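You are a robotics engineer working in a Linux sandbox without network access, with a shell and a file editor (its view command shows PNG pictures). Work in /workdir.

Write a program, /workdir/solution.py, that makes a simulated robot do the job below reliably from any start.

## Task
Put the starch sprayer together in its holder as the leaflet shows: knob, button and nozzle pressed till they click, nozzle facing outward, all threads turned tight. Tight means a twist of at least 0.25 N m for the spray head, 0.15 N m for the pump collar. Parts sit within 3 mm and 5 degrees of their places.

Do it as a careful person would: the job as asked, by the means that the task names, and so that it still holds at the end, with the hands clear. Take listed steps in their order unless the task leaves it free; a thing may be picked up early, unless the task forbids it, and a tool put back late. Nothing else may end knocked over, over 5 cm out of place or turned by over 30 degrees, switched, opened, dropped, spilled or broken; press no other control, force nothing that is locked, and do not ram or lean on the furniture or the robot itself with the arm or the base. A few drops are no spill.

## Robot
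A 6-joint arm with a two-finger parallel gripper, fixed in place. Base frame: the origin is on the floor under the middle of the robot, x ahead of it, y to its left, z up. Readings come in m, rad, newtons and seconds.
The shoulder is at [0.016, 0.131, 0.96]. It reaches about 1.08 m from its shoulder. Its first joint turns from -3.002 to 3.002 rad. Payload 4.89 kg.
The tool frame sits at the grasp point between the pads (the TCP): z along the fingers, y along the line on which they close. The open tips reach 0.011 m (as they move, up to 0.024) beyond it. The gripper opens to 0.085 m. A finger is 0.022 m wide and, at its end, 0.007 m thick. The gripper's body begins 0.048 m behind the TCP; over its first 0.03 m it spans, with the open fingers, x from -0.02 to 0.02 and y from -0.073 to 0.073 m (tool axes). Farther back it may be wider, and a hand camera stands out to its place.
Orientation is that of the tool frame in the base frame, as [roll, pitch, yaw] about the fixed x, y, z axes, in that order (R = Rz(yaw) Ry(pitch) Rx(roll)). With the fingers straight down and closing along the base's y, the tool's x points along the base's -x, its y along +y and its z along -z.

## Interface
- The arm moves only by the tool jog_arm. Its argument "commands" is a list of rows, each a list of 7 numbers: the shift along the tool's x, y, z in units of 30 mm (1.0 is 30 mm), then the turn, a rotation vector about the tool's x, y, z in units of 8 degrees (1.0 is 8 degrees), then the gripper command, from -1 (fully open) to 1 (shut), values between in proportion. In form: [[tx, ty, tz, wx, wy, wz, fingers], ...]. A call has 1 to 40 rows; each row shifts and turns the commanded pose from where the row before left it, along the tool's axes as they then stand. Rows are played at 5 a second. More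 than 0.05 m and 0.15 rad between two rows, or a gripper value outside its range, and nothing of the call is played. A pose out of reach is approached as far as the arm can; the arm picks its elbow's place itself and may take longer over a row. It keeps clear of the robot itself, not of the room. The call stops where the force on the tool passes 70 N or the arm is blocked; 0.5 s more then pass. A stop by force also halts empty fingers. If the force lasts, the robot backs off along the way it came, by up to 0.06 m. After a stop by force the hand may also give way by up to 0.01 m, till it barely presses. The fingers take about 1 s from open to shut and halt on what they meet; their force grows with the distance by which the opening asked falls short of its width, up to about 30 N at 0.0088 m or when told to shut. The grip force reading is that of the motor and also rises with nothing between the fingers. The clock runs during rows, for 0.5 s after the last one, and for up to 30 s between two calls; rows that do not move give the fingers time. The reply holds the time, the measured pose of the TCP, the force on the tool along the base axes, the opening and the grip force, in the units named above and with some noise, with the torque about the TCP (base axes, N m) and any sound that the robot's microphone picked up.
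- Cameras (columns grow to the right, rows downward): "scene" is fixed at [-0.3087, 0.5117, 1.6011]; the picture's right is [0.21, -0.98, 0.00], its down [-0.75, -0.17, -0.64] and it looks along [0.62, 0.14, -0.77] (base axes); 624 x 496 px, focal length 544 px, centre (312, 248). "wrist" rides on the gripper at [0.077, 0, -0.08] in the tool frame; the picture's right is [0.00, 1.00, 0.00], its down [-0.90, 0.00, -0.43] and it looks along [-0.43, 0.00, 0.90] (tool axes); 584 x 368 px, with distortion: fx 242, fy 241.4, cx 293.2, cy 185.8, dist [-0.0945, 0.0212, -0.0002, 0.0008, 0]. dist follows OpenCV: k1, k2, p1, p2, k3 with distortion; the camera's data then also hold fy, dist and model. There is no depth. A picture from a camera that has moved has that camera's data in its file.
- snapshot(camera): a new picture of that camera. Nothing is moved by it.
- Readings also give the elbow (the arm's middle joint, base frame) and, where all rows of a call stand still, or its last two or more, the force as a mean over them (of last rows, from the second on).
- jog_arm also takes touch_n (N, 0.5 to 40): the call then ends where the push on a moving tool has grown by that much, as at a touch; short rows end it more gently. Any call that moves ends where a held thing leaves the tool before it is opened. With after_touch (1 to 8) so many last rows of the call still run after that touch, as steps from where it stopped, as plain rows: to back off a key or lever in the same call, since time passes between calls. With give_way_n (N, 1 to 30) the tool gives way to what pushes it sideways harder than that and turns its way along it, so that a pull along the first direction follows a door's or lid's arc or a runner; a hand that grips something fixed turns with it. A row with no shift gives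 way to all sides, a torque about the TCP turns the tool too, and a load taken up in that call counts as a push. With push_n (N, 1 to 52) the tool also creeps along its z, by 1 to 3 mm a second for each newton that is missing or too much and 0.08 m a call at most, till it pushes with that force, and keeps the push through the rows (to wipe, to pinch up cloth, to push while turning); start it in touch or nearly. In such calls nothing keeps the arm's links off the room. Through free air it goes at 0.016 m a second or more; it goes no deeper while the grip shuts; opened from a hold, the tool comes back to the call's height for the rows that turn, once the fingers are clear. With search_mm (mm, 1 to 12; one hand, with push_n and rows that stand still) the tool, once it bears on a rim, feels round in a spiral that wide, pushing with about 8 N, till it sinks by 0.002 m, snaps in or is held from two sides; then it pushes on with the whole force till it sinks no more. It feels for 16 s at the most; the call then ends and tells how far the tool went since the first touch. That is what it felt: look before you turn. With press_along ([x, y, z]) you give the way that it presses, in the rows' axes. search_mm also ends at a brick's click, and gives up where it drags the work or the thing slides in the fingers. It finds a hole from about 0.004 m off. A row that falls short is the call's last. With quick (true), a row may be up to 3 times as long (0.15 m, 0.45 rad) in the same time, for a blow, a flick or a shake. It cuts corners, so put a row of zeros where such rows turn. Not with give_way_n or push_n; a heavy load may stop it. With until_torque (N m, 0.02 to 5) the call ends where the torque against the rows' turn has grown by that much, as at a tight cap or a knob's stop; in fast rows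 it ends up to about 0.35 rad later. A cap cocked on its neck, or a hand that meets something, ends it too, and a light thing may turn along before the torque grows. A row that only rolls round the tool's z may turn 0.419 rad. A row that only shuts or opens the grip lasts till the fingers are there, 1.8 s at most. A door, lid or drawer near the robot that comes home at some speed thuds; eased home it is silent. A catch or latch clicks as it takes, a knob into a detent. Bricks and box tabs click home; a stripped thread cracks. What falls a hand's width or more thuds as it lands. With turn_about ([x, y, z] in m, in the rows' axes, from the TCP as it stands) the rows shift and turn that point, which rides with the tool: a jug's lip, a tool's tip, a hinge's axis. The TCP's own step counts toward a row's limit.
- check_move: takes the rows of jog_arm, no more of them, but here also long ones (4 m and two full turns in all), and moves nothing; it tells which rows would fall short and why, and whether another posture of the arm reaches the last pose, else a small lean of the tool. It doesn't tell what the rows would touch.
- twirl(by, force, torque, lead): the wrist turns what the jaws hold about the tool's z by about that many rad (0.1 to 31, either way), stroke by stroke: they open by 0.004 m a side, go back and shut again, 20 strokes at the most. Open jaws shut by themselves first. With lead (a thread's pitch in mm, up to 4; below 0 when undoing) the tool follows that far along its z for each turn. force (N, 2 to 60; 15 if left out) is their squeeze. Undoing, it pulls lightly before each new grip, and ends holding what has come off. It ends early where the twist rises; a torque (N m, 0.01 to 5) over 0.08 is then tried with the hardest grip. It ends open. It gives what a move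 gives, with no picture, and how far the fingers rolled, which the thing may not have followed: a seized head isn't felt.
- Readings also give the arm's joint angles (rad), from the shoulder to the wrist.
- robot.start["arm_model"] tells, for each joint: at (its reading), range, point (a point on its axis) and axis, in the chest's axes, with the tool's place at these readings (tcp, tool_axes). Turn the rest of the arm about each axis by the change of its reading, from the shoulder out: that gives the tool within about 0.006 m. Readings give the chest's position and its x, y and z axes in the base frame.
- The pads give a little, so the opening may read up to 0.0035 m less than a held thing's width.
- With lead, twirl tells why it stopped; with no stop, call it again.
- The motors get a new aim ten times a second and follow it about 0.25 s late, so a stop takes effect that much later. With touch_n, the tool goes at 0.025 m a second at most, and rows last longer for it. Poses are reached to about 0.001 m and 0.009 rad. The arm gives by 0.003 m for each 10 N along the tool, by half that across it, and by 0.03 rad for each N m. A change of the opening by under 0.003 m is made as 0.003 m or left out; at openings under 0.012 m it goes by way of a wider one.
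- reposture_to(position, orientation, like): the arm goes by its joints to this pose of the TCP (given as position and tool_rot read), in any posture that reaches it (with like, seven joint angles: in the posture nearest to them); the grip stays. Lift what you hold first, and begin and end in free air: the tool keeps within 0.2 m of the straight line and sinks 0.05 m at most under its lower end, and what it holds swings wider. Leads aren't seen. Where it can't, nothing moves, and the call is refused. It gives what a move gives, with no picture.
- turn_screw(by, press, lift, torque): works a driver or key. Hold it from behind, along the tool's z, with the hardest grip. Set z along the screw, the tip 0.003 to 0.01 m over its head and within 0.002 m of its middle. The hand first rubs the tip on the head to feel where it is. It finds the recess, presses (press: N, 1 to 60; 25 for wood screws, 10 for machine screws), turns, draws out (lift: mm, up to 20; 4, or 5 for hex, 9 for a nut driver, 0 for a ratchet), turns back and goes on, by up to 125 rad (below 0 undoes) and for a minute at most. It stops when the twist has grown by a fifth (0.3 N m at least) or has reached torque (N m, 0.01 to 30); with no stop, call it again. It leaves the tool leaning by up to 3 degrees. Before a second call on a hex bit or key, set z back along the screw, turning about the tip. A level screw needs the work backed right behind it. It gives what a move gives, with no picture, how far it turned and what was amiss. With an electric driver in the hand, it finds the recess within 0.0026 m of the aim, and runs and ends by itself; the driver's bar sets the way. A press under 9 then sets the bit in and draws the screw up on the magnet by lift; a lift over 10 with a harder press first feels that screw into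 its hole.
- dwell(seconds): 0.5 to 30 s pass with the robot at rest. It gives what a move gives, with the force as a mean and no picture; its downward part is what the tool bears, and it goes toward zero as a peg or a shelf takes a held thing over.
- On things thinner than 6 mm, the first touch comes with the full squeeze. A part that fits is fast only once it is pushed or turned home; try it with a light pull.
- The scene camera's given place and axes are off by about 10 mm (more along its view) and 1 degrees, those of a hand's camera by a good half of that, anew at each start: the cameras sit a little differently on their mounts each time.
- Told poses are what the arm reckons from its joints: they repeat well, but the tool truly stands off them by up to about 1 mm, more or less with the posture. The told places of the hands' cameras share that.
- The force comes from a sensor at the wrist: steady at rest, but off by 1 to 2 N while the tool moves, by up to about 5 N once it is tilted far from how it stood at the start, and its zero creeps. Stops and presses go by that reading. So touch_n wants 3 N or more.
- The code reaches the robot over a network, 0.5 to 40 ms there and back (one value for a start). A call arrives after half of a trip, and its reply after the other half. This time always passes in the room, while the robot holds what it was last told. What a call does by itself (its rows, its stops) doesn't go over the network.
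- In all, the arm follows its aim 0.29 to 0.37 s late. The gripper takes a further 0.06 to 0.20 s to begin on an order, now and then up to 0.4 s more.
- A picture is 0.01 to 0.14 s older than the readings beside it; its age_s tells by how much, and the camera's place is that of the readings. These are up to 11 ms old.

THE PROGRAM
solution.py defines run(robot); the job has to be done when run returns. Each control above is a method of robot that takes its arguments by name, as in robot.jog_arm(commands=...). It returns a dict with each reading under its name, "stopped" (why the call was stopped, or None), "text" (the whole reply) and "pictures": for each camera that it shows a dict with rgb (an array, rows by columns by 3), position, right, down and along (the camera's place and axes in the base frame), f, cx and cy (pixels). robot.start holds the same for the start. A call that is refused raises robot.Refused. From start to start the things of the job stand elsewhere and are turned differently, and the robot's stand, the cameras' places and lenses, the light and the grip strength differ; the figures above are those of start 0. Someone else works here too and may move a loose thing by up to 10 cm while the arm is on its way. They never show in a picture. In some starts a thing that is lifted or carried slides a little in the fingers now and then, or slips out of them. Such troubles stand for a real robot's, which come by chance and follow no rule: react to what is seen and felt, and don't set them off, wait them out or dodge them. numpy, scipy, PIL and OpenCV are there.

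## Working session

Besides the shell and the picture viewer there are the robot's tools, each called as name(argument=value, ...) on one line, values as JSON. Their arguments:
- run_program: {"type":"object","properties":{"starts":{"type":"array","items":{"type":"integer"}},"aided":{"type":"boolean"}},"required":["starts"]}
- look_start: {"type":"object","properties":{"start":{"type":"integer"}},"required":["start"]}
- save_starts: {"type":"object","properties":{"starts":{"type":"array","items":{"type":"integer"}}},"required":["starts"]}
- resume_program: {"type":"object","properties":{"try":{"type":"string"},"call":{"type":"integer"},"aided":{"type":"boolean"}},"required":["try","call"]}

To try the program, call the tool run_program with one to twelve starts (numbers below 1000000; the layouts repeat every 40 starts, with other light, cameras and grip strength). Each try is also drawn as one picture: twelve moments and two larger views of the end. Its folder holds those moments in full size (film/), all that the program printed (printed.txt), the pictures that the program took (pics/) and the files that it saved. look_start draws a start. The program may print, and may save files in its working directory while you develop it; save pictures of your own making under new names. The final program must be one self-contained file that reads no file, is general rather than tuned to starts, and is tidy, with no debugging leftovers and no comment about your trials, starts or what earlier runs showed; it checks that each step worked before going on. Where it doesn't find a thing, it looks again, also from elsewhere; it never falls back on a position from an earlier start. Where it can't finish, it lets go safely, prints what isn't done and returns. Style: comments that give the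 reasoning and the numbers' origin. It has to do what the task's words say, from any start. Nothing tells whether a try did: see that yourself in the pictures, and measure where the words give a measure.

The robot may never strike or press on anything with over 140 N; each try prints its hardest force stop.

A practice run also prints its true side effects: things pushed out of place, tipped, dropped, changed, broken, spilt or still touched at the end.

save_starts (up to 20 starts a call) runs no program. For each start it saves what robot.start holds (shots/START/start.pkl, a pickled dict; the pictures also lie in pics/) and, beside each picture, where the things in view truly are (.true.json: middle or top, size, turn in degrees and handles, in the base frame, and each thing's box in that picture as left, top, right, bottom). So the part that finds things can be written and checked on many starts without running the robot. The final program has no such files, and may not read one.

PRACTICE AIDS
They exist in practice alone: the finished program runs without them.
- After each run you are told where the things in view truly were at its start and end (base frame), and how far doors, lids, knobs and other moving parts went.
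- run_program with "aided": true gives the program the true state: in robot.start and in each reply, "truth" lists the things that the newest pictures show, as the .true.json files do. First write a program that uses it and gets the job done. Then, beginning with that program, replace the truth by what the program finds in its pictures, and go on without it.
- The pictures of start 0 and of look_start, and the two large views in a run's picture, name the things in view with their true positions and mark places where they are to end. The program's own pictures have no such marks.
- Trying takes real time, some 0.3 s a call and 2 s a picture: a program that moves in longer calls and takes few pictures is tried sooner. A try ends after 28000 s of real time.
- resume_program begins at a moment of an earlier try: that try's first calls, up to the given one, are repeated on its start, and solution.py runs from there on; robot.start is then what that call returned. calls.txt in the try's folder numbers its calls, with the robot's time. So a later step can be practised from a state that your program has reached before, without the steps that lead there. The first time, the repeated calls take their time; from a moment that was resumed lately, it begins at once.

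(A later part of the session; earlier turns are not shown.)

run_program(starts=[1,41,81,47,52,66,110,160], aided=true)

```text
start 1: the program ran to its end; ended at 97 s after 62 calls; force stops 0; side effects: none; picture: runs/015_start1/film.png
truly, at the start (base frame, m): dip tube middle [0.22, 0.853, 0.791], turned 45.0 degrees; sealing ring middle [0.405, 0.625, 0.756], turned 0.0 degrees; pump barrel middle [0.257, 0.583, 0.785], turned -96.0 degrees; pump plunger middle [0.145, 0.83, 0.8], turned 0.0 degrees; spray head middle [0.42, 0.835, 0.765], turned 171.0 degrees; pump collar middle [0.308, 0.852, 0.749], turned 180.0 degrees; pump knob middle [0.335, 0.596, 0.75], turned -44.0 degrees; thumb button middle [0.44, 0.54, 0.749], turned -156.0 degrees; spray nozzle middle [0.182, 0.564, 0.75], turned -82.0 degrees; starch bottle middle [0.295, 0.71, 0.803], turned 0.0 degrees
truly, at the end (base frame, m): dip tube middle [0.22, 0.853, 0.791], turned 45.0 degrees; sealing ring middle [0.404, 0.626, 0.756], turned 14.0 degrees; pump barrel middle [0.257, 0.583, 0.785], turned -96.0 degrees; pump plunger middle [0.217, 0.73, 0.788], turned 21.0 degrees; spray head middle [0.42, 0.835, 0.765], turned 171.0 degrees; pump collar middle [0.308, 0.852, 0.749], turned 180.0 degrees; pump knob middle [0.335, 0.596, 0.75], turned -44.0 degrees; spray nozzle middle [0.182, 0.564, 0.75], turned -82.0 degrees; starch bottle middle [0.295, 0.71, 0.803], turned 0.0 degrees; blue plug middle [0.02, 0.776, 0.746], turned 0.0 degrees; leaflet middle [0.315, 1.029, 0.873], turned 0.0 degrees; brown plug middle [-0.046, 0.776, 0.746], turned 0.0 degrees; brown lead middle [-0.08, 0.703, 0.743]; brown plug middle [-0.114, 0.776, 0.746], turned 0.0 degrees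; yellow plug middle [-0.171, 0.776, 0.746], turned 0.0 degrees
out 0.03 (0.0312, 1.9, [-0.2, -0.05, 0.76]) [0.405 0.625 0.756] ([0.405, 0.625, 0.897], -1.0, 1) ([0.405, 0.624, 0.897], -1.0, 0) 0.0312 None
STOP stopped in row 6: the held thing left the tool; the commanded pose is now the measured one
wall 0.0 (0.0117, 31.7, [-0.03, 0.05, 0.57]) [0.419 0.625 0.756] ([0.403, 0.627, 0.756], 15.0, 0) ([0.403, 0.627, 0.756], 15.0, 0) 0.0 None
STOP stopped in row 7: the held thing left the tool; the commanded pose is now the measured one
out 0.026 (0.0273, 4.4, [-0.07, 0.01, 1.18]) [0.403 0.627 0.756] ([0.402, 0.626, 0.756], 15.0, 0) ([0.402, 0.626, 0.756], 15.0, 0) 0.0261 None
wall 0.0 (0.0105, 31.8, [0.04, -0.11, 0.5]) [0.416 0.626 0.756] ([0.402, 0.625, 0.897], 14.0, 0) ([0.403, 0.626, 0.897], 14.0, 1) 0.0105 None
wall 0.004 (0.0109, 20.6, [-0.57, -0.21, 0.98]) [0.417 0.626 0.756] ([0.403, 0.625, 0.898], 13.0, 2) ([0.403, 0.626, 0.898], 13.0, 2) 0.0109 None
STOP stopped in row 8: the held thing left the tool; the commanded pose is now the measured one
plunger (0.009, 31.9) [([-0.0, -0.0, -0.0], 0, None), ([-0.0, -0.0, 0.0], 0, None), ([48.0, -65.0, -148.0], 45, 'thud')]
plunger off ([0.217, 0.73, 0.788], 21.0, 45)

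start 41: the program ran to its end; ended at 169 s after 83 calls; force stops 0; side effects: none; picture: runs/015_start41/film.png
truly, at the start (base frame, m): dip tube middle [0.22, 0.853, 0.791], turned 45.0 degrees; sealing ring middle [0.405, 0.625, 0.756], turned 0.0 degrees; pump barrel middle [0.257, 0.583, 0.785], turned -96.0 degrees; pump plunger middle [0.145, 0.83, 0.8], turned 0.0 degrees; spray head middle [0.42, 0.835, 0.765], turned 171.0 degrees; pump collar middle [0.308, 0.852, 0.749], turned 180.0 degrees; pump knob middle [0.335, 0.596, 0.75], turned -44.0 degrees; thumb button middle [0.44, 0.54, 0.749], turned -156.0 degrees; spray nozzle middle [0.182, 0.564, 0.75], turned -82.0 degrees
truly, at the end (base frame, m): dip tube middle [0.22, 0.853, 0.791], turned 45.0 degrees; pump barrel middle [0.257, 0.583, 0.785], turned -96.0 degrees; pump plunger middle [0.145, 0.831, 0.8], turned 16.0 degrees; spray head middle [0.42, 0.835, 0.765], turned 171.0 degrees; pump collar middle [0.308, 0.852, 0.749], turned 180.0 degrees; pump knob middle [0.335, 0.596, 0.75], turned -44.0 degrees; blue plug middle [0.02, 0.776, 0.746], turned 0.0 degrees; starch bottle middle [0.295, 0.71, 0.803], turned 0.0 degrees; brown plug middle [-0.046, 0.776, 0.746], turned 0.0 degrees; leaflet middle [0.315, 1.029, 0.873], turned 0.0 degrees; brown lead middle [-0.08, 0.703, 0.743]; brown plug middle [-0.114, 0.776, 0.746], turned 0.0 degrees; yellow plug middle [-0.171, 0.776, 0.746], turned 0.0 degrees; wiring chart middle [-0.205, 1.038, 0.872], turned 0.0 degrees
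out 0.03 (0.0288, 3.0, [-0.07, -0.2, 0.53]) [0.405 0.625 0.756] ([0.405, 0.625, 0.897], 0.0, 0) ([0.405, 0.626, 0.898], 0.0, 0) 0.0288 None
wall 0.0 (0.0117, 43.7, [0.47, -0.5, 0.04]) [0.418 0.626 0.756] ([0.404, 0.626, 0.898], 2.0, 1) ([0.405, 0.626, 0.897], 10.0, 1) 0.0108 None
STOP stopped in row 7: the held thing left the tool; the commanded pose is now the measured one
ring off [0.411 0.557 0.743]
plunger (0.0088, 44.0) [([-1.0, 0.0, 0.0], 0, None), ([-1.0, 0.0, 0.0], 0, None), ([-1.0, -0.0, 0.0], 0, None)]
plunger (0.0088, 43.9) [([1.0, -0.0, 0.0], 0, None), ([1.0, 0.0, 0.0], 0, None), ([-1.0, 0.0, 1.0], 0, None)]
plunger (0.0088, 43.6) [([0.0, 0.0, 0.0], 0, None), ([-1.0, 1.0, 0.0], 0, None), ([-0.0, 0.0, -0.0], 0, None)]
plunger (0.0088, 43.4) [([-0.0, -0.0, -1.0], 1, None), ([-1.0, 0.0, 0.0], 0, None), ([-1.0, -0.0, 0.0], 0, None)]
plunger (0.0088, 43.2) [([-0.0, 0.0, -0.0], 0, None), ([-0.0, 0.0, 1.0], 0, None), ([-1.0, 1.0, -0.0], 0, None)]
plunger (0.0088, 43.9) [([1.0, 1.0, -2.0], 2, None), ([-0.0, 2.0, -1.0], 2, None), ([-0.0, 2.0, -2.0], 1, None)]

start 81: the program ran to its end; ended at 211 s after 115 calls; force stops 0; side effects: none; picture: runs/015_start81/film.png
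truly, at the start (base frame, m): dip tube middle [0.22, 0.853, 0.791], turned 45.0 degrees; sealing ring middle [0.405, 0.625, 0.756], turned 0.0 degrees; pump barrel middle [0.257, 0.583, 0.785], turned -96.0 degrees; pump plunger middle [0.145, 0.83, 0.8], turned 0.0 degrees; spray head middle [0.42, 0.835, 0.765], turned 171.0 degrees; pump collar middle [0.308, 0.852, 0.749], turned 180.0 degrees; pump knob middle [0.335, 0.596, 0.75], turned -44.0 degrees; thumb button middle [0.44, 0.54, 0.749], turned -156.0 degrees; spray nozzle middle [0.182, 0.564, 0.75], turned -82.0 degrees
truly, at the end (base frame, m): dip tube middle [0.22, 0.853, 0.791], turned 45.0 degrees; sealing ring middle [0.416, 0.622, 0.756], turned -6.0 degrees; pump barrel middle [0.257, 0.583, 0.785], turned -96.0 degrees; pump plunger middle [0.147, 0.831, 0.8], turned -15.0 degrees; spray head middle [0.42, 0.835, 0.765], turned 171.0 degrees; pump collar middle [0.308, 0.852, 0.749], turned 180.0 degrees; pump knob middle [0.335, 0.596, 0.75], turned -44.0 degrees; thumb button middle [0.44, 0.54, 0.749], turned -156.0 degrees; spray nozzle middle [0.182, 0.564, 0.75], turned -82.0 degrees; blue plug middle [0.02, 0.776, 0.746], turned 0.0 degrees; starch bottle middle [0.295, 0.71, 0.803], turned 0.0 degrees; brown plug middle [-0.046, 0.776, 0.746], turned 0.0 degrees; leaflet middle [0.315, 1.029, 0.873], turned 0.0 degrees; brown lead middle [-0.08, 0.703, 0.743]; brown plug middle [-0.114, 0.776, 0.746], turned 0.0 degrees; wiring chart middle [-0.205, 1.038, 0.872], turned 0.0 degrees
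out 0.03 (0.0288, 3.4, [-0.14, 0.45, 0.47]) [0.405 0.625 0.756] ([0.405, 0.625, 0.897], 0.0, 1) ([0.405, 0.625, 0.896], -5.0, 0) 0.0288 None
wall 0.0 (0.0112, 27.7, [0.42, 0.62, -0.02]) [0.419 0.625 0.756] ([0.405, 0.624, 0.897], -5.0, 1) ([0.406, 0.625, 0.897], -5.0, 1) 0.0112 None
STOP stopped in row 3: the held thing left the tool; the commanded pose is now the measured one
out 0.026 (0.0272, 5.3, [3.33, 0.87, 3.04]) [0.406 0.624 0.756] ([0.413, 0.625, 0.756], -11.0, 0) ([0.413, 0.625, 0.756], -11.0, 0) 0.0252 None
wall 0.0 (0.0108, 27.0, [0.23, 0.38, -0.08]) [0.427 0.625 0.756] ([0.413, 0.624, 0.898], -11.0, 5) ([0.413, 0.625, 0.897], -11.0, 6) 0.0108 None
wall 0.004 (0.0044, 0.1, [0.21, 0.52, 0.62]) [0.427 0.623 0.756] ([0.416, 0.622, 0.756], -6.0, 1) ([0.416, 0.622, 0.756], -6.0, 1) 0.0044 None
plunger (0.0088, 27.4) [([-0.0, 0.0, -0.0], 0, None), ([-0.0, -1.0, 0.0], 0, None), ([-1.0, 1.0, 0.0], 0, None)]
plunger (0.0088, 27.9) [([-1.0, 1.0, -0.0], 0, None), ([-1.0, 0.0, 0.0], 0, None), ([-1.0, 0.0, 0.0], 0, None)]
plunger (0.0088, 27.6) [([0.0, 1.0, -2.0], 1, None), ([-0.0, 1.0, -3.0], 1, None), ([-0.0, 2.0, -3.0], 1, None)]
plunger (0.0088, 27.5) [([-0.0, -0.0, -0.0], 1, None), ([-1.0, 0.0, 1.0], 0, None), ([1.0, 0.0, 0.0], 0, None)]
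plunger (0.0088, 27.5) [([0.0, 0.0, 0.0], 1, None), ([-1.0, 0.0, -0.0], 1, None), ([0.0, 1.0, -0.0], 1, None)]
plunger (0.0088, 27.4) [([0.0, 0.0, 0.0], 1, None), ([0.0, 0.0, -0.0], 1, None), ([0.0, -0.0, 0.0], 1, None)]

start 47: the program ran to its end; ended at 138 s after 82 calls; force stops 0; side effects: none; picture: runs/015_start47/film.png
truly, at the start (base frame, m): dip tube middle [0.194, 0.481, 0.791], turned -64.0 degrees; sealing ring middle [0.405, 0.575, 0.756], turned 0.0 degrees; pump barrel middle [0.048, 0.576, 0.785], turned -177.0 degrees; pump plunger middle [0.145, 0.78, 0.8], turned 0.0 degrees; spray head middle [0.328, 0.792, 0.765], turned -4.0 degrees; pump collar middle [0.434, 0.712, 0.749], turned 100.0 degrees; pump knob middle [0.522, 0.766, 0.75], turned 35.0 degrees; thumb button middle [0.488, 0.617, 0.749], turned 127.0 degrees; spray nozzle middle [0.28, 0.45, 0.75], turned -4.0 degrees; starch bottle middle [0.295, 0.66, 0.803], turned 0.0 degrees; blue plug middle [0.02, 0.726, 0.746], turned 0.0 degrees
truly, at the end (base frame, m): dip tube middle [0.194, 0.481, 0.791], turned -64.0 degrees; sealing ring middle [0.409, 0.576, 0.756], turned -15.0 degrees; pump barrel middle [0.048, 0.576, 0.785], turned -177.0 degrees; pump plunger middle [0.145, 0.783, 0.812], turned 38.0 degrees; spray head middle [0.328, 0.792, 0.765], turned -4.0 degrees; pump collar middle [0.434, 0.712, 0.749], turned 100.0 degrees; pump knob middle [0.522, 0.766, 0.75], turned 35.0 degrees; thumb button middle [0.488, 0.617, 0.749], turned 127.0 degrees; spray nozzle middle [0.28, 0.45, 0.75], turned -4.0 degrees; starch bottle middle [0.295, 0.66, 0.803], turned 0.0 degrees; blue plug middle [0.02, 0.726, 0.746], turned 0.0 degrees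; brown plug middle [-0.046, 0.726, 0.746], turned 0.0 degrees; leaflet middle [0.346, 0.964, 0.873], turned 3.0 degrees; brown lead middle [-0.08, 0.653, 0.743]; brown plug middle [-0.114, 0.726, 0.746], turned 0.0 degrees; yellow plug middle [-0.171, 0.726, 0.746], turned 0.0 degrees
out 0.03 (0.0312, 2.5, [-0.09, -0.19, 0.65]) [0.405 0.575 0.756] ([0.406, 0.575, 0.756], -6.0, 0) ([0.406, 0.575, 0.756], -6.0, 0) 0.0304 None
wall 0.0 (0.0112, 33.5, [0.09, -0.35, 0.19]) [0.42  0.575 0.756] ([0.406, 0.574, 0.897], -6.0, 3) ([0.406, 0.574, 0.897], -6.0, 4) 0.0112 None
out 0.026 (0.0275, 3.7, [-0.08, -0.39, 0.52]) [0.407 0.574 0.756] ([0.407, 0.574, 0.898], -8.0, 0) ([0.407, 0.574, 0.898], -8.0, 0) 0.0275 None
STOP stopped in row 8: the held thing left the tool; the commanded pose is now the measured one
wall 0.0 (0.0103, 33.9, [0.2, -0.31, 0.08]) [0.421 0.574 0.756] ([0.407, 0.574, 0.897], -16.0, 1) ([0.407, 0.574, 0.898], -15.0, 1) 0.0103 None
wall 0.004 (0.0108, 22.0, [0.34, -0.08, 0.03]) [0.422 0.575 0.756] ([0.408, 0.575, 0.897], -15.0, 1) ([0.409, 0.575, 0.898], -15.0, 1) 0.0108 None
plunger (0.0088, 33.7) [([-0.0, 0.0, 0.0], 0, None), ([-0.0, 0.0, 0.0], 1, None), ([-2.0, -0.0, -0.0], 0, None)]
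plunger (0.0088, 33.8) [([-1.0, -1.0, -0.0], 0, None), ([-0.0, 0.0, -0.0], 0, None), ([-1.0, -0.0, 0.0], 0, None)]
STOP stopped in row 7: the held thing left the tool; the commanded pose is now the measured one
plunger (0.0092, 33.8) [([-2.0, 3.0, -123.0], 24, 'thud'), ([-102.0, 153.0, -124.0], 24, None), ([-1.0, 3.0, -123.0], 24, None)]
plunger off ([0.145, 0.783, 0.812], 38.0, 24)

start 52: the program ran to its end; ended at 212 s after 115 calls; force stops 0; side effects: none; picture: runs/015_start52/film.png
truly, at the start (base frame, m): dip tube middle [0.151, 0.544, 0.791], turned -145.0 degrees; sealing ring middle [0.355, 0.675, 0.756], turned 0.0 degrees; pump barrel middle [0.043, 0.894, 0.785], turned 45.0 degrees; pump plunger middle [0.095, 0.88, 0.8], turned 0.0 degrees; spray head middle [0.372, 0.815, 0.765], turned 66.0 degrees; pump collar middle [0.474, 0.911, 0.749], turned 179.0 degrees; pump knob middle [0.334, 0.553, 0.75], turned -150.0 degrees; thumb button middle [0.466, 0.811, 0.749], turned 68.0 degrees; spray nozzle middle [0.182, 0.914, 0.75], turned 21.0 degrees
truly, at the end (base frame, m): dip tube middle [0.151, 0.544, 0.791], turned -145.0 degrees; sealing ring middle [0.354, 0.673, 0.756], turned 0.0 degrees; pump barrel middle [0.043, 0.894, 0.785], turned 45.0 degrees; pump plunger middle [0.095, 0.881, 0.8], turned -1.0 degrees; spray head middle [0.372, 0.815, 0.765], turned 66.0 degrees; pump collar middle [0.474, 0.911, 0.749], turned 179.0 degrees; pump knob middle [0.334, 0.553, 0.75], turned -150.0 degrees; thumb button middle [0.466, 0.811, 0.749], turned 68.0 degrees; spray nozzle middle [0.182, 0.914, 0.75], turned 21.0 degrees; blue plug middle [-0.03, 0.826, 0.746], turned 0.0 degrees; starch bottle middle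 [0.245, 0.76, 0.803], turned 0.0 degrees; brown plug middle [-0.096, 0.826, 0.746], turned 0.0 degrees; leaflet middle [0.291, 1.064, 0.873], turned -2.0 degrees; brown lead middle [-0.13, 0.753, 0.743]; brown plug middle [-0.164, 0.826, 0.746], turned 0.0 degrees; yellow plug middle [-0.221, 0.826, 0.746], turned 0.0 degrees
out 0.03 (0.0314, 1.7, [-0.56, 0.09, 0.81]) [0.355 0.675 0.756] ([0.355, 0.675, 0.898], -1.0, 0) ([0.355, 0.675, 0.898], -1.0, 0) 0.0307 None
wall 0.0 (0.0116, 36.8, [-0.84, 0.08, 0.49]) [0.37  0.675 0.756] ([0.356, 0.675, 0.897], -1.0, 0) ([0.356, 0.675, 0.897], -1.0, 0) 0.0116 None
out 0.026 (0.0261, 5.2, [-0.24, -0.03, 1.83]) [0.356 0.675 0.756] ([0.357, 0.674, 0.896], -2.0, 1) ([0.356, 0.674, 0.897], -1.0, 0) 0.0261 None
wall 0.0 (0.0116, 37.1, [-0.42, 0.37, 0.56]) [0.369 0.674 0.756] ([0.355, 0.674, 0.896], -2.0, 1) ([0.356, 0.674, 0.897], -2.0, 1) 0.0116 None
wall 0.004 (0.0116, 37.0, [-0.18, 0.07, 0.45]) [0.369 0.673 0.756] ([0.354, 0.672, 0.897], 0.0, 0) ([0.356, 0.673, 0.897], -1.0, 0) 0.0116 None
plunger (0.0089, 37.1) [([-0.0, 1.0, 0.0], 0, None), ([0.0, -0.0, -0.0], 0, None), ([1.0, 0.0, 0.0], 0, None)]
plunger (0.0089, 36.5) [([0.0, -0.0, -0.0], 0, None), ([0.0, -1.0, 0.0], 0, None), ([1.0, 0.0, -0.0], 0, None)]
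plunger (0.0089, 37.1) [([-1.0, 1.0, 0.0], 0, None), ([-0.0, 0.0, 0.0], 0, None), ([0.0, 0.0, -0.0], 0, None)]
plunger (0.0089, 36.6) [([-0.0, 0.0, -0.0], 1, None), ([0.0, -0.0, -0.0], 0, None), ([0.0, 0.0, 0.0], 0, None)]
plunger (0.0089, 36.5) [([0.0, 1.0, -0.0], 1, None), ([-0.0, 0.0, -0.0], 0, None), ([-1.0, 1.0, 0.0], 1, None)]
plunger (0.0089, 36.9) [([-1.0, 1.0, 0.0], 0, None), ([-0.0, -0.0, -1.0], 1, None), ([-1.0, 1.0, 0.0], 0, None)]

start 66: the program ran to its end; ended at 211 s after 112 calls; force stops 0; side effects: none; picture: runs/015_start66/film.png
truly, at the start (base frame, m): dip tube middle [0.278, 0.605, 0.791], turned -46.0 degrees; sealing ring middle [0.355, 0.675, 0.756], turned 0.0 degrees; pump barrel middle [0.07, 0.621, 0.785], turned -178.0 degrees; pump plunger middle [0.095, 0.88, 0.8], turned 0.0 degrees; spray head middle [0.353, 0.886, 0.765], turned -20.0 degrees; pump collar middle [0.398, 0.768, 0.749], turned -125.0 degrees; pump knob middle [0.344, 0.554, 0.75], turned -84.0 degrees; thumb button middle [0.215, 0.85, 0.749], turned -148.0 degrees; spray nozzle middle [0.476, 0.808, 0.75], turned 73.0 degrees
truly, at the end (base frame, m): dip tube middle [0.278, 0.605, 0.791], turned -46.0 degrees; sealing ring middle [0.358, 0.676, 0.756], turned -3.0 degrees; pump barrel middle [0.07, 0.621, 0.785], turned -178.0 degrees; pump plunger middle [0.095, 0.879, 0.8], turned -1.0 degrees; spray head middle [0.353, 0.886, 0.765], turned -20.0 degrees; pump collar middle [0.398, 0.768, 0.749], turned -125.0 degrees; pump knob middle [0.344, 0.554, 0.75], turned -84.0 degrees; thumb button middle [0.215, 0.85, 0.749], turned -148.0 degrees; spray nozzle middle [0.476, 0.808, 0.75], turned 73.0 degrees; blue plug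 middle [-0.03, 0.826, 0.746], turned 0.0 degrees; starch bottle middle [0.245, 0.76, 0.803], turned 0.0 degrees; brown plug middle [-0.096, 0.826, 0.746], turned 0.0 degrees; leaflet middle [0.265, 1.079, 0.873], turned 0.0 degrees; brown lead middle [-0.13, 0.753, 0.743]; brown plug middle [-0.164, 0.826, 0.746], turned 0.0 degrees; wiring chart middle [-0.255, 1.088, 0.872], turned 0.0 degrees
out 0.03 (0.0288, 2.8, [-0.57, 0.32, 1.71]) [0.355 0.675 0.756] ([0.354, 0.675, 0.897], 0.0, 0) ([0.354, 0.674, 0.897], 0.0, 0) 0.0288 None
wall 0.0 (0.0116, 23.7, [-0.31, 0.39, -0.3]) [0.37  0.675 0.756] ([0.356, 0.675, 0.896], -2.0, 2) ([0.356, 0.674, 0.897], -2.0, 2) 0.0116 None
out 0.026 (0.028, 4.4, [-0.51, 0.03, 0.72]) [0.356 0.675 0.756] ([0.356, 0.675, 0.897], -3.0, 0) ([0.356, 0.676, 0.897], -3.0, 1) 0.0276 None
wall 0.0 (0.0116, 23.5, [0.09, 0.22, -0.06]) [0.37  0.676 0.756] ([0.356, 0.675, 0.896], -4.0, 1) ([0.356, 0.675, 0.897], -4.0, 1) 0.0116 None
wall 0.004 (0.0116, 17.7, [-0.13, 0.35, 0.05]) [0.371 0.676 0.756] ([0.357, 0.676, 0.897], -3.0, 1) ([0.357, 0.676, 0.897], -3.0, 1) 0.0116 None
plunger (0.0088, 24.1) [([-0.0, -0.0, -0.0], 1, None), ([-0.0, -0.0, 0.0], 0, None), ([-1.0, -0.0, -0.0], 1, None)]
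plunger (0.0088, 24.2) [([0.0, 0.0, -0.0], 1, None), ([1.0, -0.0, 0.0], 1, None), ([1.0, 0.0, 0.0], 1, None)]
plunger (0.0088, 23.7) [([1.0, -0.0, -0.0], 0, None), ([1.0, -1.0, -0.0], 1, None), ([0.0, 0.0, -0.0], 0, None)]
plunger (0.0088, 23.6) [([-1.0, 1.0, -0.0], 0, None), ([-1.0, -0.0, 0.0], 0, None), ([0.0, 0.0, -0.0], 0, None)]
STOP stopped in row 6: the held thing left the tool; the commanded pose is now the measured one
plunger (0.0088, 23.3) [([-3.0, 0.0, -111.0], 0, None), ([-102.0, 150.0, -135.0], 0, None), ([-2.0, 2.0, -136.0], 0, None)]
plunger (0.0088, 23.9) [([0.0, 1.0, -0.0], 1, None), ([0.0, -0.0, 0.0], 0, None), ([-0.0, 0.0, -0.0], 1, None)]

start 110: the program ran to its end; ended at 221 s after 115 calls; force stops 0; side effects: none; picture: runs/015_start110/film.png
truly, at the start (base frame, m): dip tube middle [0.101, 0.812, 0.791], turned -165.0 degrees; sealing ring middle [0.303, 0.634, 0.756], turned 2.0 degrees; pump barrel middle [0.076, 0.521, 0.785], turned 145.0 degrees; pump plunger middle [0.045, 0.83, 0.8], turned 0.0 degrees; spray head middle [0.219, 0.829, 0.765], turned -170.0 degrees; pump collar middle [0.335, 0.75, 0.749], turned 154.0 degrees; pump knob middle [0.402, 0.786, 0.75], turned 155.0 degrees; thumb button middle [-0.016, 0.592, 0.749], turned 90.0 degrees; spray nozzle middle [0.236, 0.579, 0.75], turned -91.0 degrees; starch bottle middle [0.195, 0.71, 0.803], turned 0.0 degrees
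truly, at the end (base frame, m): dip tube middle [0.101, 0.812, 0.791], turned -165.0 degrees; sealing ring middle [0.3, 0.634, 0.756], turned 6.0 degrees; pump barrel middle [0.076, 0.521, 0.785], turned 145.0 degrees; pump plunger middle [0.045, 0.83, 0.8], turned 10.0 degrees; spray head middle [0.219, 0.829, 0.765], turned -170.0 degrees; pump collar middle [0.335, 0.75, 0.749], turned 154.0 degrees; pump knob middle [0.402, 0.786, 0.75], turned 155.0 degrees; thumb button middle [-0.016, 0.592, 0.749], turned 90.0 degrees; spray nozzle middle [0.236, 0.579, 0.75], turned -91.0 degrees; blue plug middle [-0.08, 0.776, 0.746], turned 0.0 degrees; starch bottle middle [0.195, 0.71, 0.803], turned 0.0 degrees; brown plug middle [-0.146, 0.776, 0.746], turned 0.0 degrees; leaflet middle [0.215, 1.029, 0.873], turned 0.0 degrees; brown lead middle [-0.18, 0.703, 0.743]; brown plug middle [-0.214, 0.776, 0.746], turned 0.0 degrees; wiring chart middle [-0.305, 1.038, 0.872], turned 0.0 degrees
out 0.03 (0.0304, 0.3, [-0.07, -0.15, 6.34]) [0.303 0.634 0.756] ([0.303, 0.634, 0.756], 3.0, 0) ([0.303, 0.634, 0.756], 3.0, 0) 0.0304 None
wall 0.0 (0.0112, 38.9, [-0.44, 0.28, 0.32]) [0.317 0.634 0.756] ([0.304, 0.634, 0.897], 4.0, 0) ([0.304, 0.634, 0.896], 4.0, 0) 0.0112 None
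STOP stopped in row 3: the held thing left the tool; the commanded pose is now the measured one
out 0.026 (0.0272, 2.6, [0.41, -0.7, 4.4]) [0.303 0.634 0.756] ([0.298, 0.634, 0.756], 5.0, 0) ([0.298, 0.634, 0.756], 5.0, 0) 0.0265 None
wall 0.0 (0.0112, 39.0, [-0.16, 0.42, -0.18]) [0.312 0.634 0.756] ([0.298, 0.634, 0.896], 5.0, 0) ([0.298, 0.634, 0.897], 6.0, 0) 0.0112 None
wall 0.004 (0.0112, 22.4, [-0.38, -0.51, 0.56]) [0.313 0.634 0.756] ([0.299, 0.634, 0.897], 6.0, 1) ([0.299, 0.634, 0.897], 7.0, 1) 0.0112 None
plunger (0.0088, 39.0) [([-2.0, -0.0, 0.0], 1, None), ([-1.0, -1.0, 0.0], 0, None), ([-1.0, -1.0, 0.0], 0, None)]
plunger (0.0088, 38.9) [([-0.0, -0.0, 0.0], 0, None), ([0.0, -0.0, 0.0], 0, None), ([-0.0, -0.0, -0.0], 0, None)]
plunger (0.0088, 38.9) [([-0.0, 0.0, -0.0], 0, None), ([-0.0, 0.0, 0.0], 0, None), ([-1.0, -0.0, 0.0], 0, None)]
plunger (0.0088, 39.1) [([-0.0, -0.0, 0.0], 0, None), ([-0.0, 0.0, 1.0], 0, None), ([-0.0, -1.0, 0.0], 0, None)]
plunger (0.0088, 39.1) [([0.0, -1.0, 0.0], 0, None), ([-0.0, -1.0, 0.0], 0, None), ([-0.0, -0.0, 0.0], 0, None)]
plunger (0.0088, 38.6) [([-0.0, -0.0, -1.0], 0, None), ([-1.0, 0.0, 0.0], 0, None), ([-0.0, -0.0, 0.0], 0, None)]

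start 160: the program ran to its end; ended at 216 s after 115 calls; force stops 0; side effects: none; picture: runs/015_start160/film.png
truly, at the start (base frame, m): dip tube middle [0.217, 0.594, 0.791], turned -116.0 degrees; sealing ring middle [0.305, 0.675, 0.756], turned 0.0 degrees; pump barrel middle [0.14, 0.903, 0.785], turned 106.0 degrees; pump plunger middle [0.045, 0.88, 0.8], turned 0.0 degrees; spray head middle [0.256, 0.886, 0.765], turned -10.0 degrees; pump collar middle [0.39, 0.767, 0.749], turned 13.0 degrees; pump knob middle [0.41, 0.641, 0.75], turned -19.0 degrees; thumb button middle [0.112, 0.564, 0.749], turned -69.0 degrees; spray nozzle middle [0.325, 0.787, 0.75], turned 32.0 degrees; brown lead middle [-0.18, 0.753, 0.743]
truly, at the end (base frame, m): dip tube middle [0.217, 0.594, 0.791], turned -116.0 degrees; sealing ring middle [0.265, 0.695, 0.749], turned 36.0 degrees; pump barrel middle [0.14, 0.903, 0.785], turned 106.0 degrees; pump plunger middle [0.044, 0.88, 0.8], turned -16.0 degrees; spray head middle [0.256, 0.886, 0.765], turned -10.0 degrees; pump collar middle [0.39, 0.767, 0.749], turned 13.0 degrees; pump knob middle [0.41, 0.641, 0.75], turned -19.0 degrees; thumb button middle [0.112, 0.564, 0.749], turned -69.0 degrees; spray nozzle middle [0.325, 0.787, 0.75], turned 32.0 degrees; blue plug middle [-0.08, 0.826, 0.746], turned 0.0 degrees; starch bottle middle [0.195, 0.76, 0.803], turned 0.0 degrees; leaflet middle [0.188, 1.061, 0.873], turned 2.0 degrees; brown plug middle [-0.146, 0.826, 0.746], turned 0.0 degrees; brown lead middle [-0.18, 0.753, 0.743]; brown plug middle [-0.214, 0.826, 0.746], turned 0.0 degrees; yellow plug middle [-0.271, 0.826, 0.746], turned 0.0 degrees
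out 0.03 (0.0312, 3.0, [-0.2, -0.64, 0.74]) [0.305 0.675 0.756] ([0.306, 0.675, 0.898], 0.0, 0) ([0.305, 0.676, 0.898], 0.0, 0) 0.0307 None
wall 0.0 (0.0115, 38.8, [-0.84, -0.52, 0.72]) [0.319 0.675 0.756] ([0.305, 0.676, 0.896], 1.0, 2) ([0.305, 0.675, 0.897], 1.0, 1) 0.0115 None
out 0.026 (0.0259, 5.5, [-0.74, 0.1, 1.59]) [0.305 0.675 0.756] ([0.305, 0.675, 0.898], 2.0, 0) ([0.305, 0.674, 0.897], 2.0, 0) 0.0259 None
wall 0.0 (0.0113, 39.0, [-0.41, -0.28, 0.35]) [0.319 0.674 0.756] ([0.305, 0.674, 0.898], 4.0, 1) ([0.306, 0.675, 0.898], 4.0, 1) 0.0113 None
STOP stopped in row 5: the held thing left the tool; the commanded pose is now the measured one
wall 0.004 (0.0113, 38.5, [-0.48, 0.33, 1.05]) [0.319 0.674 0.756] ([0.305, 0.673, 0.898], 4.0, 1) ([0.265, 0.695, 0.749], 36.0, 2) 0.0043 thud
plunger (0.0089, 38.8) [([-1.0, 1.0, 1.0], 0, None), ([-1.0, -0.0, -0.0], 0, None), ([0.0, -0.0, -0.0], 0, None)]
plunger (0.0089, 38.7) [([1.0, 0.0, -0.0], 0, None), ([0.0, -1.0, 1.0], 1, None), ([0.0, -0.0, 1.0], 0, None)]
plunger (0.0089, 38.8) [([0.0, 0.0, -0.0], 0, None), ([1.0, -0.0, -0.0], 0, None), ([0.0, 0.0, 0.0], 0, None)]
STOP stopped in row 6: the held thing left the tool; the commanded pose is now the measured one
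plunger (0.0089, 38.5) [([1.0, 1.0, -0.0], 0, None), ([1.0, -0.0, -0.0], 0, None), ([0.0, 1.0, 0.0], 0, None)]
plunger (0.0089, 39.0) [([-0.0, 0.0, 0.0], 0, None), ([-0.0, -0.0, -0.0], 0, None), ([0.0, -0.0, -1.0], 0, None)]
plunger (0.0089, 38.8) [([-0.0, 0.0, 0.0], 0, None), ([-1.0, -0.0, -0.0], 0, None), ([-0.0, -0.0, -1.0], 0, None)]
```

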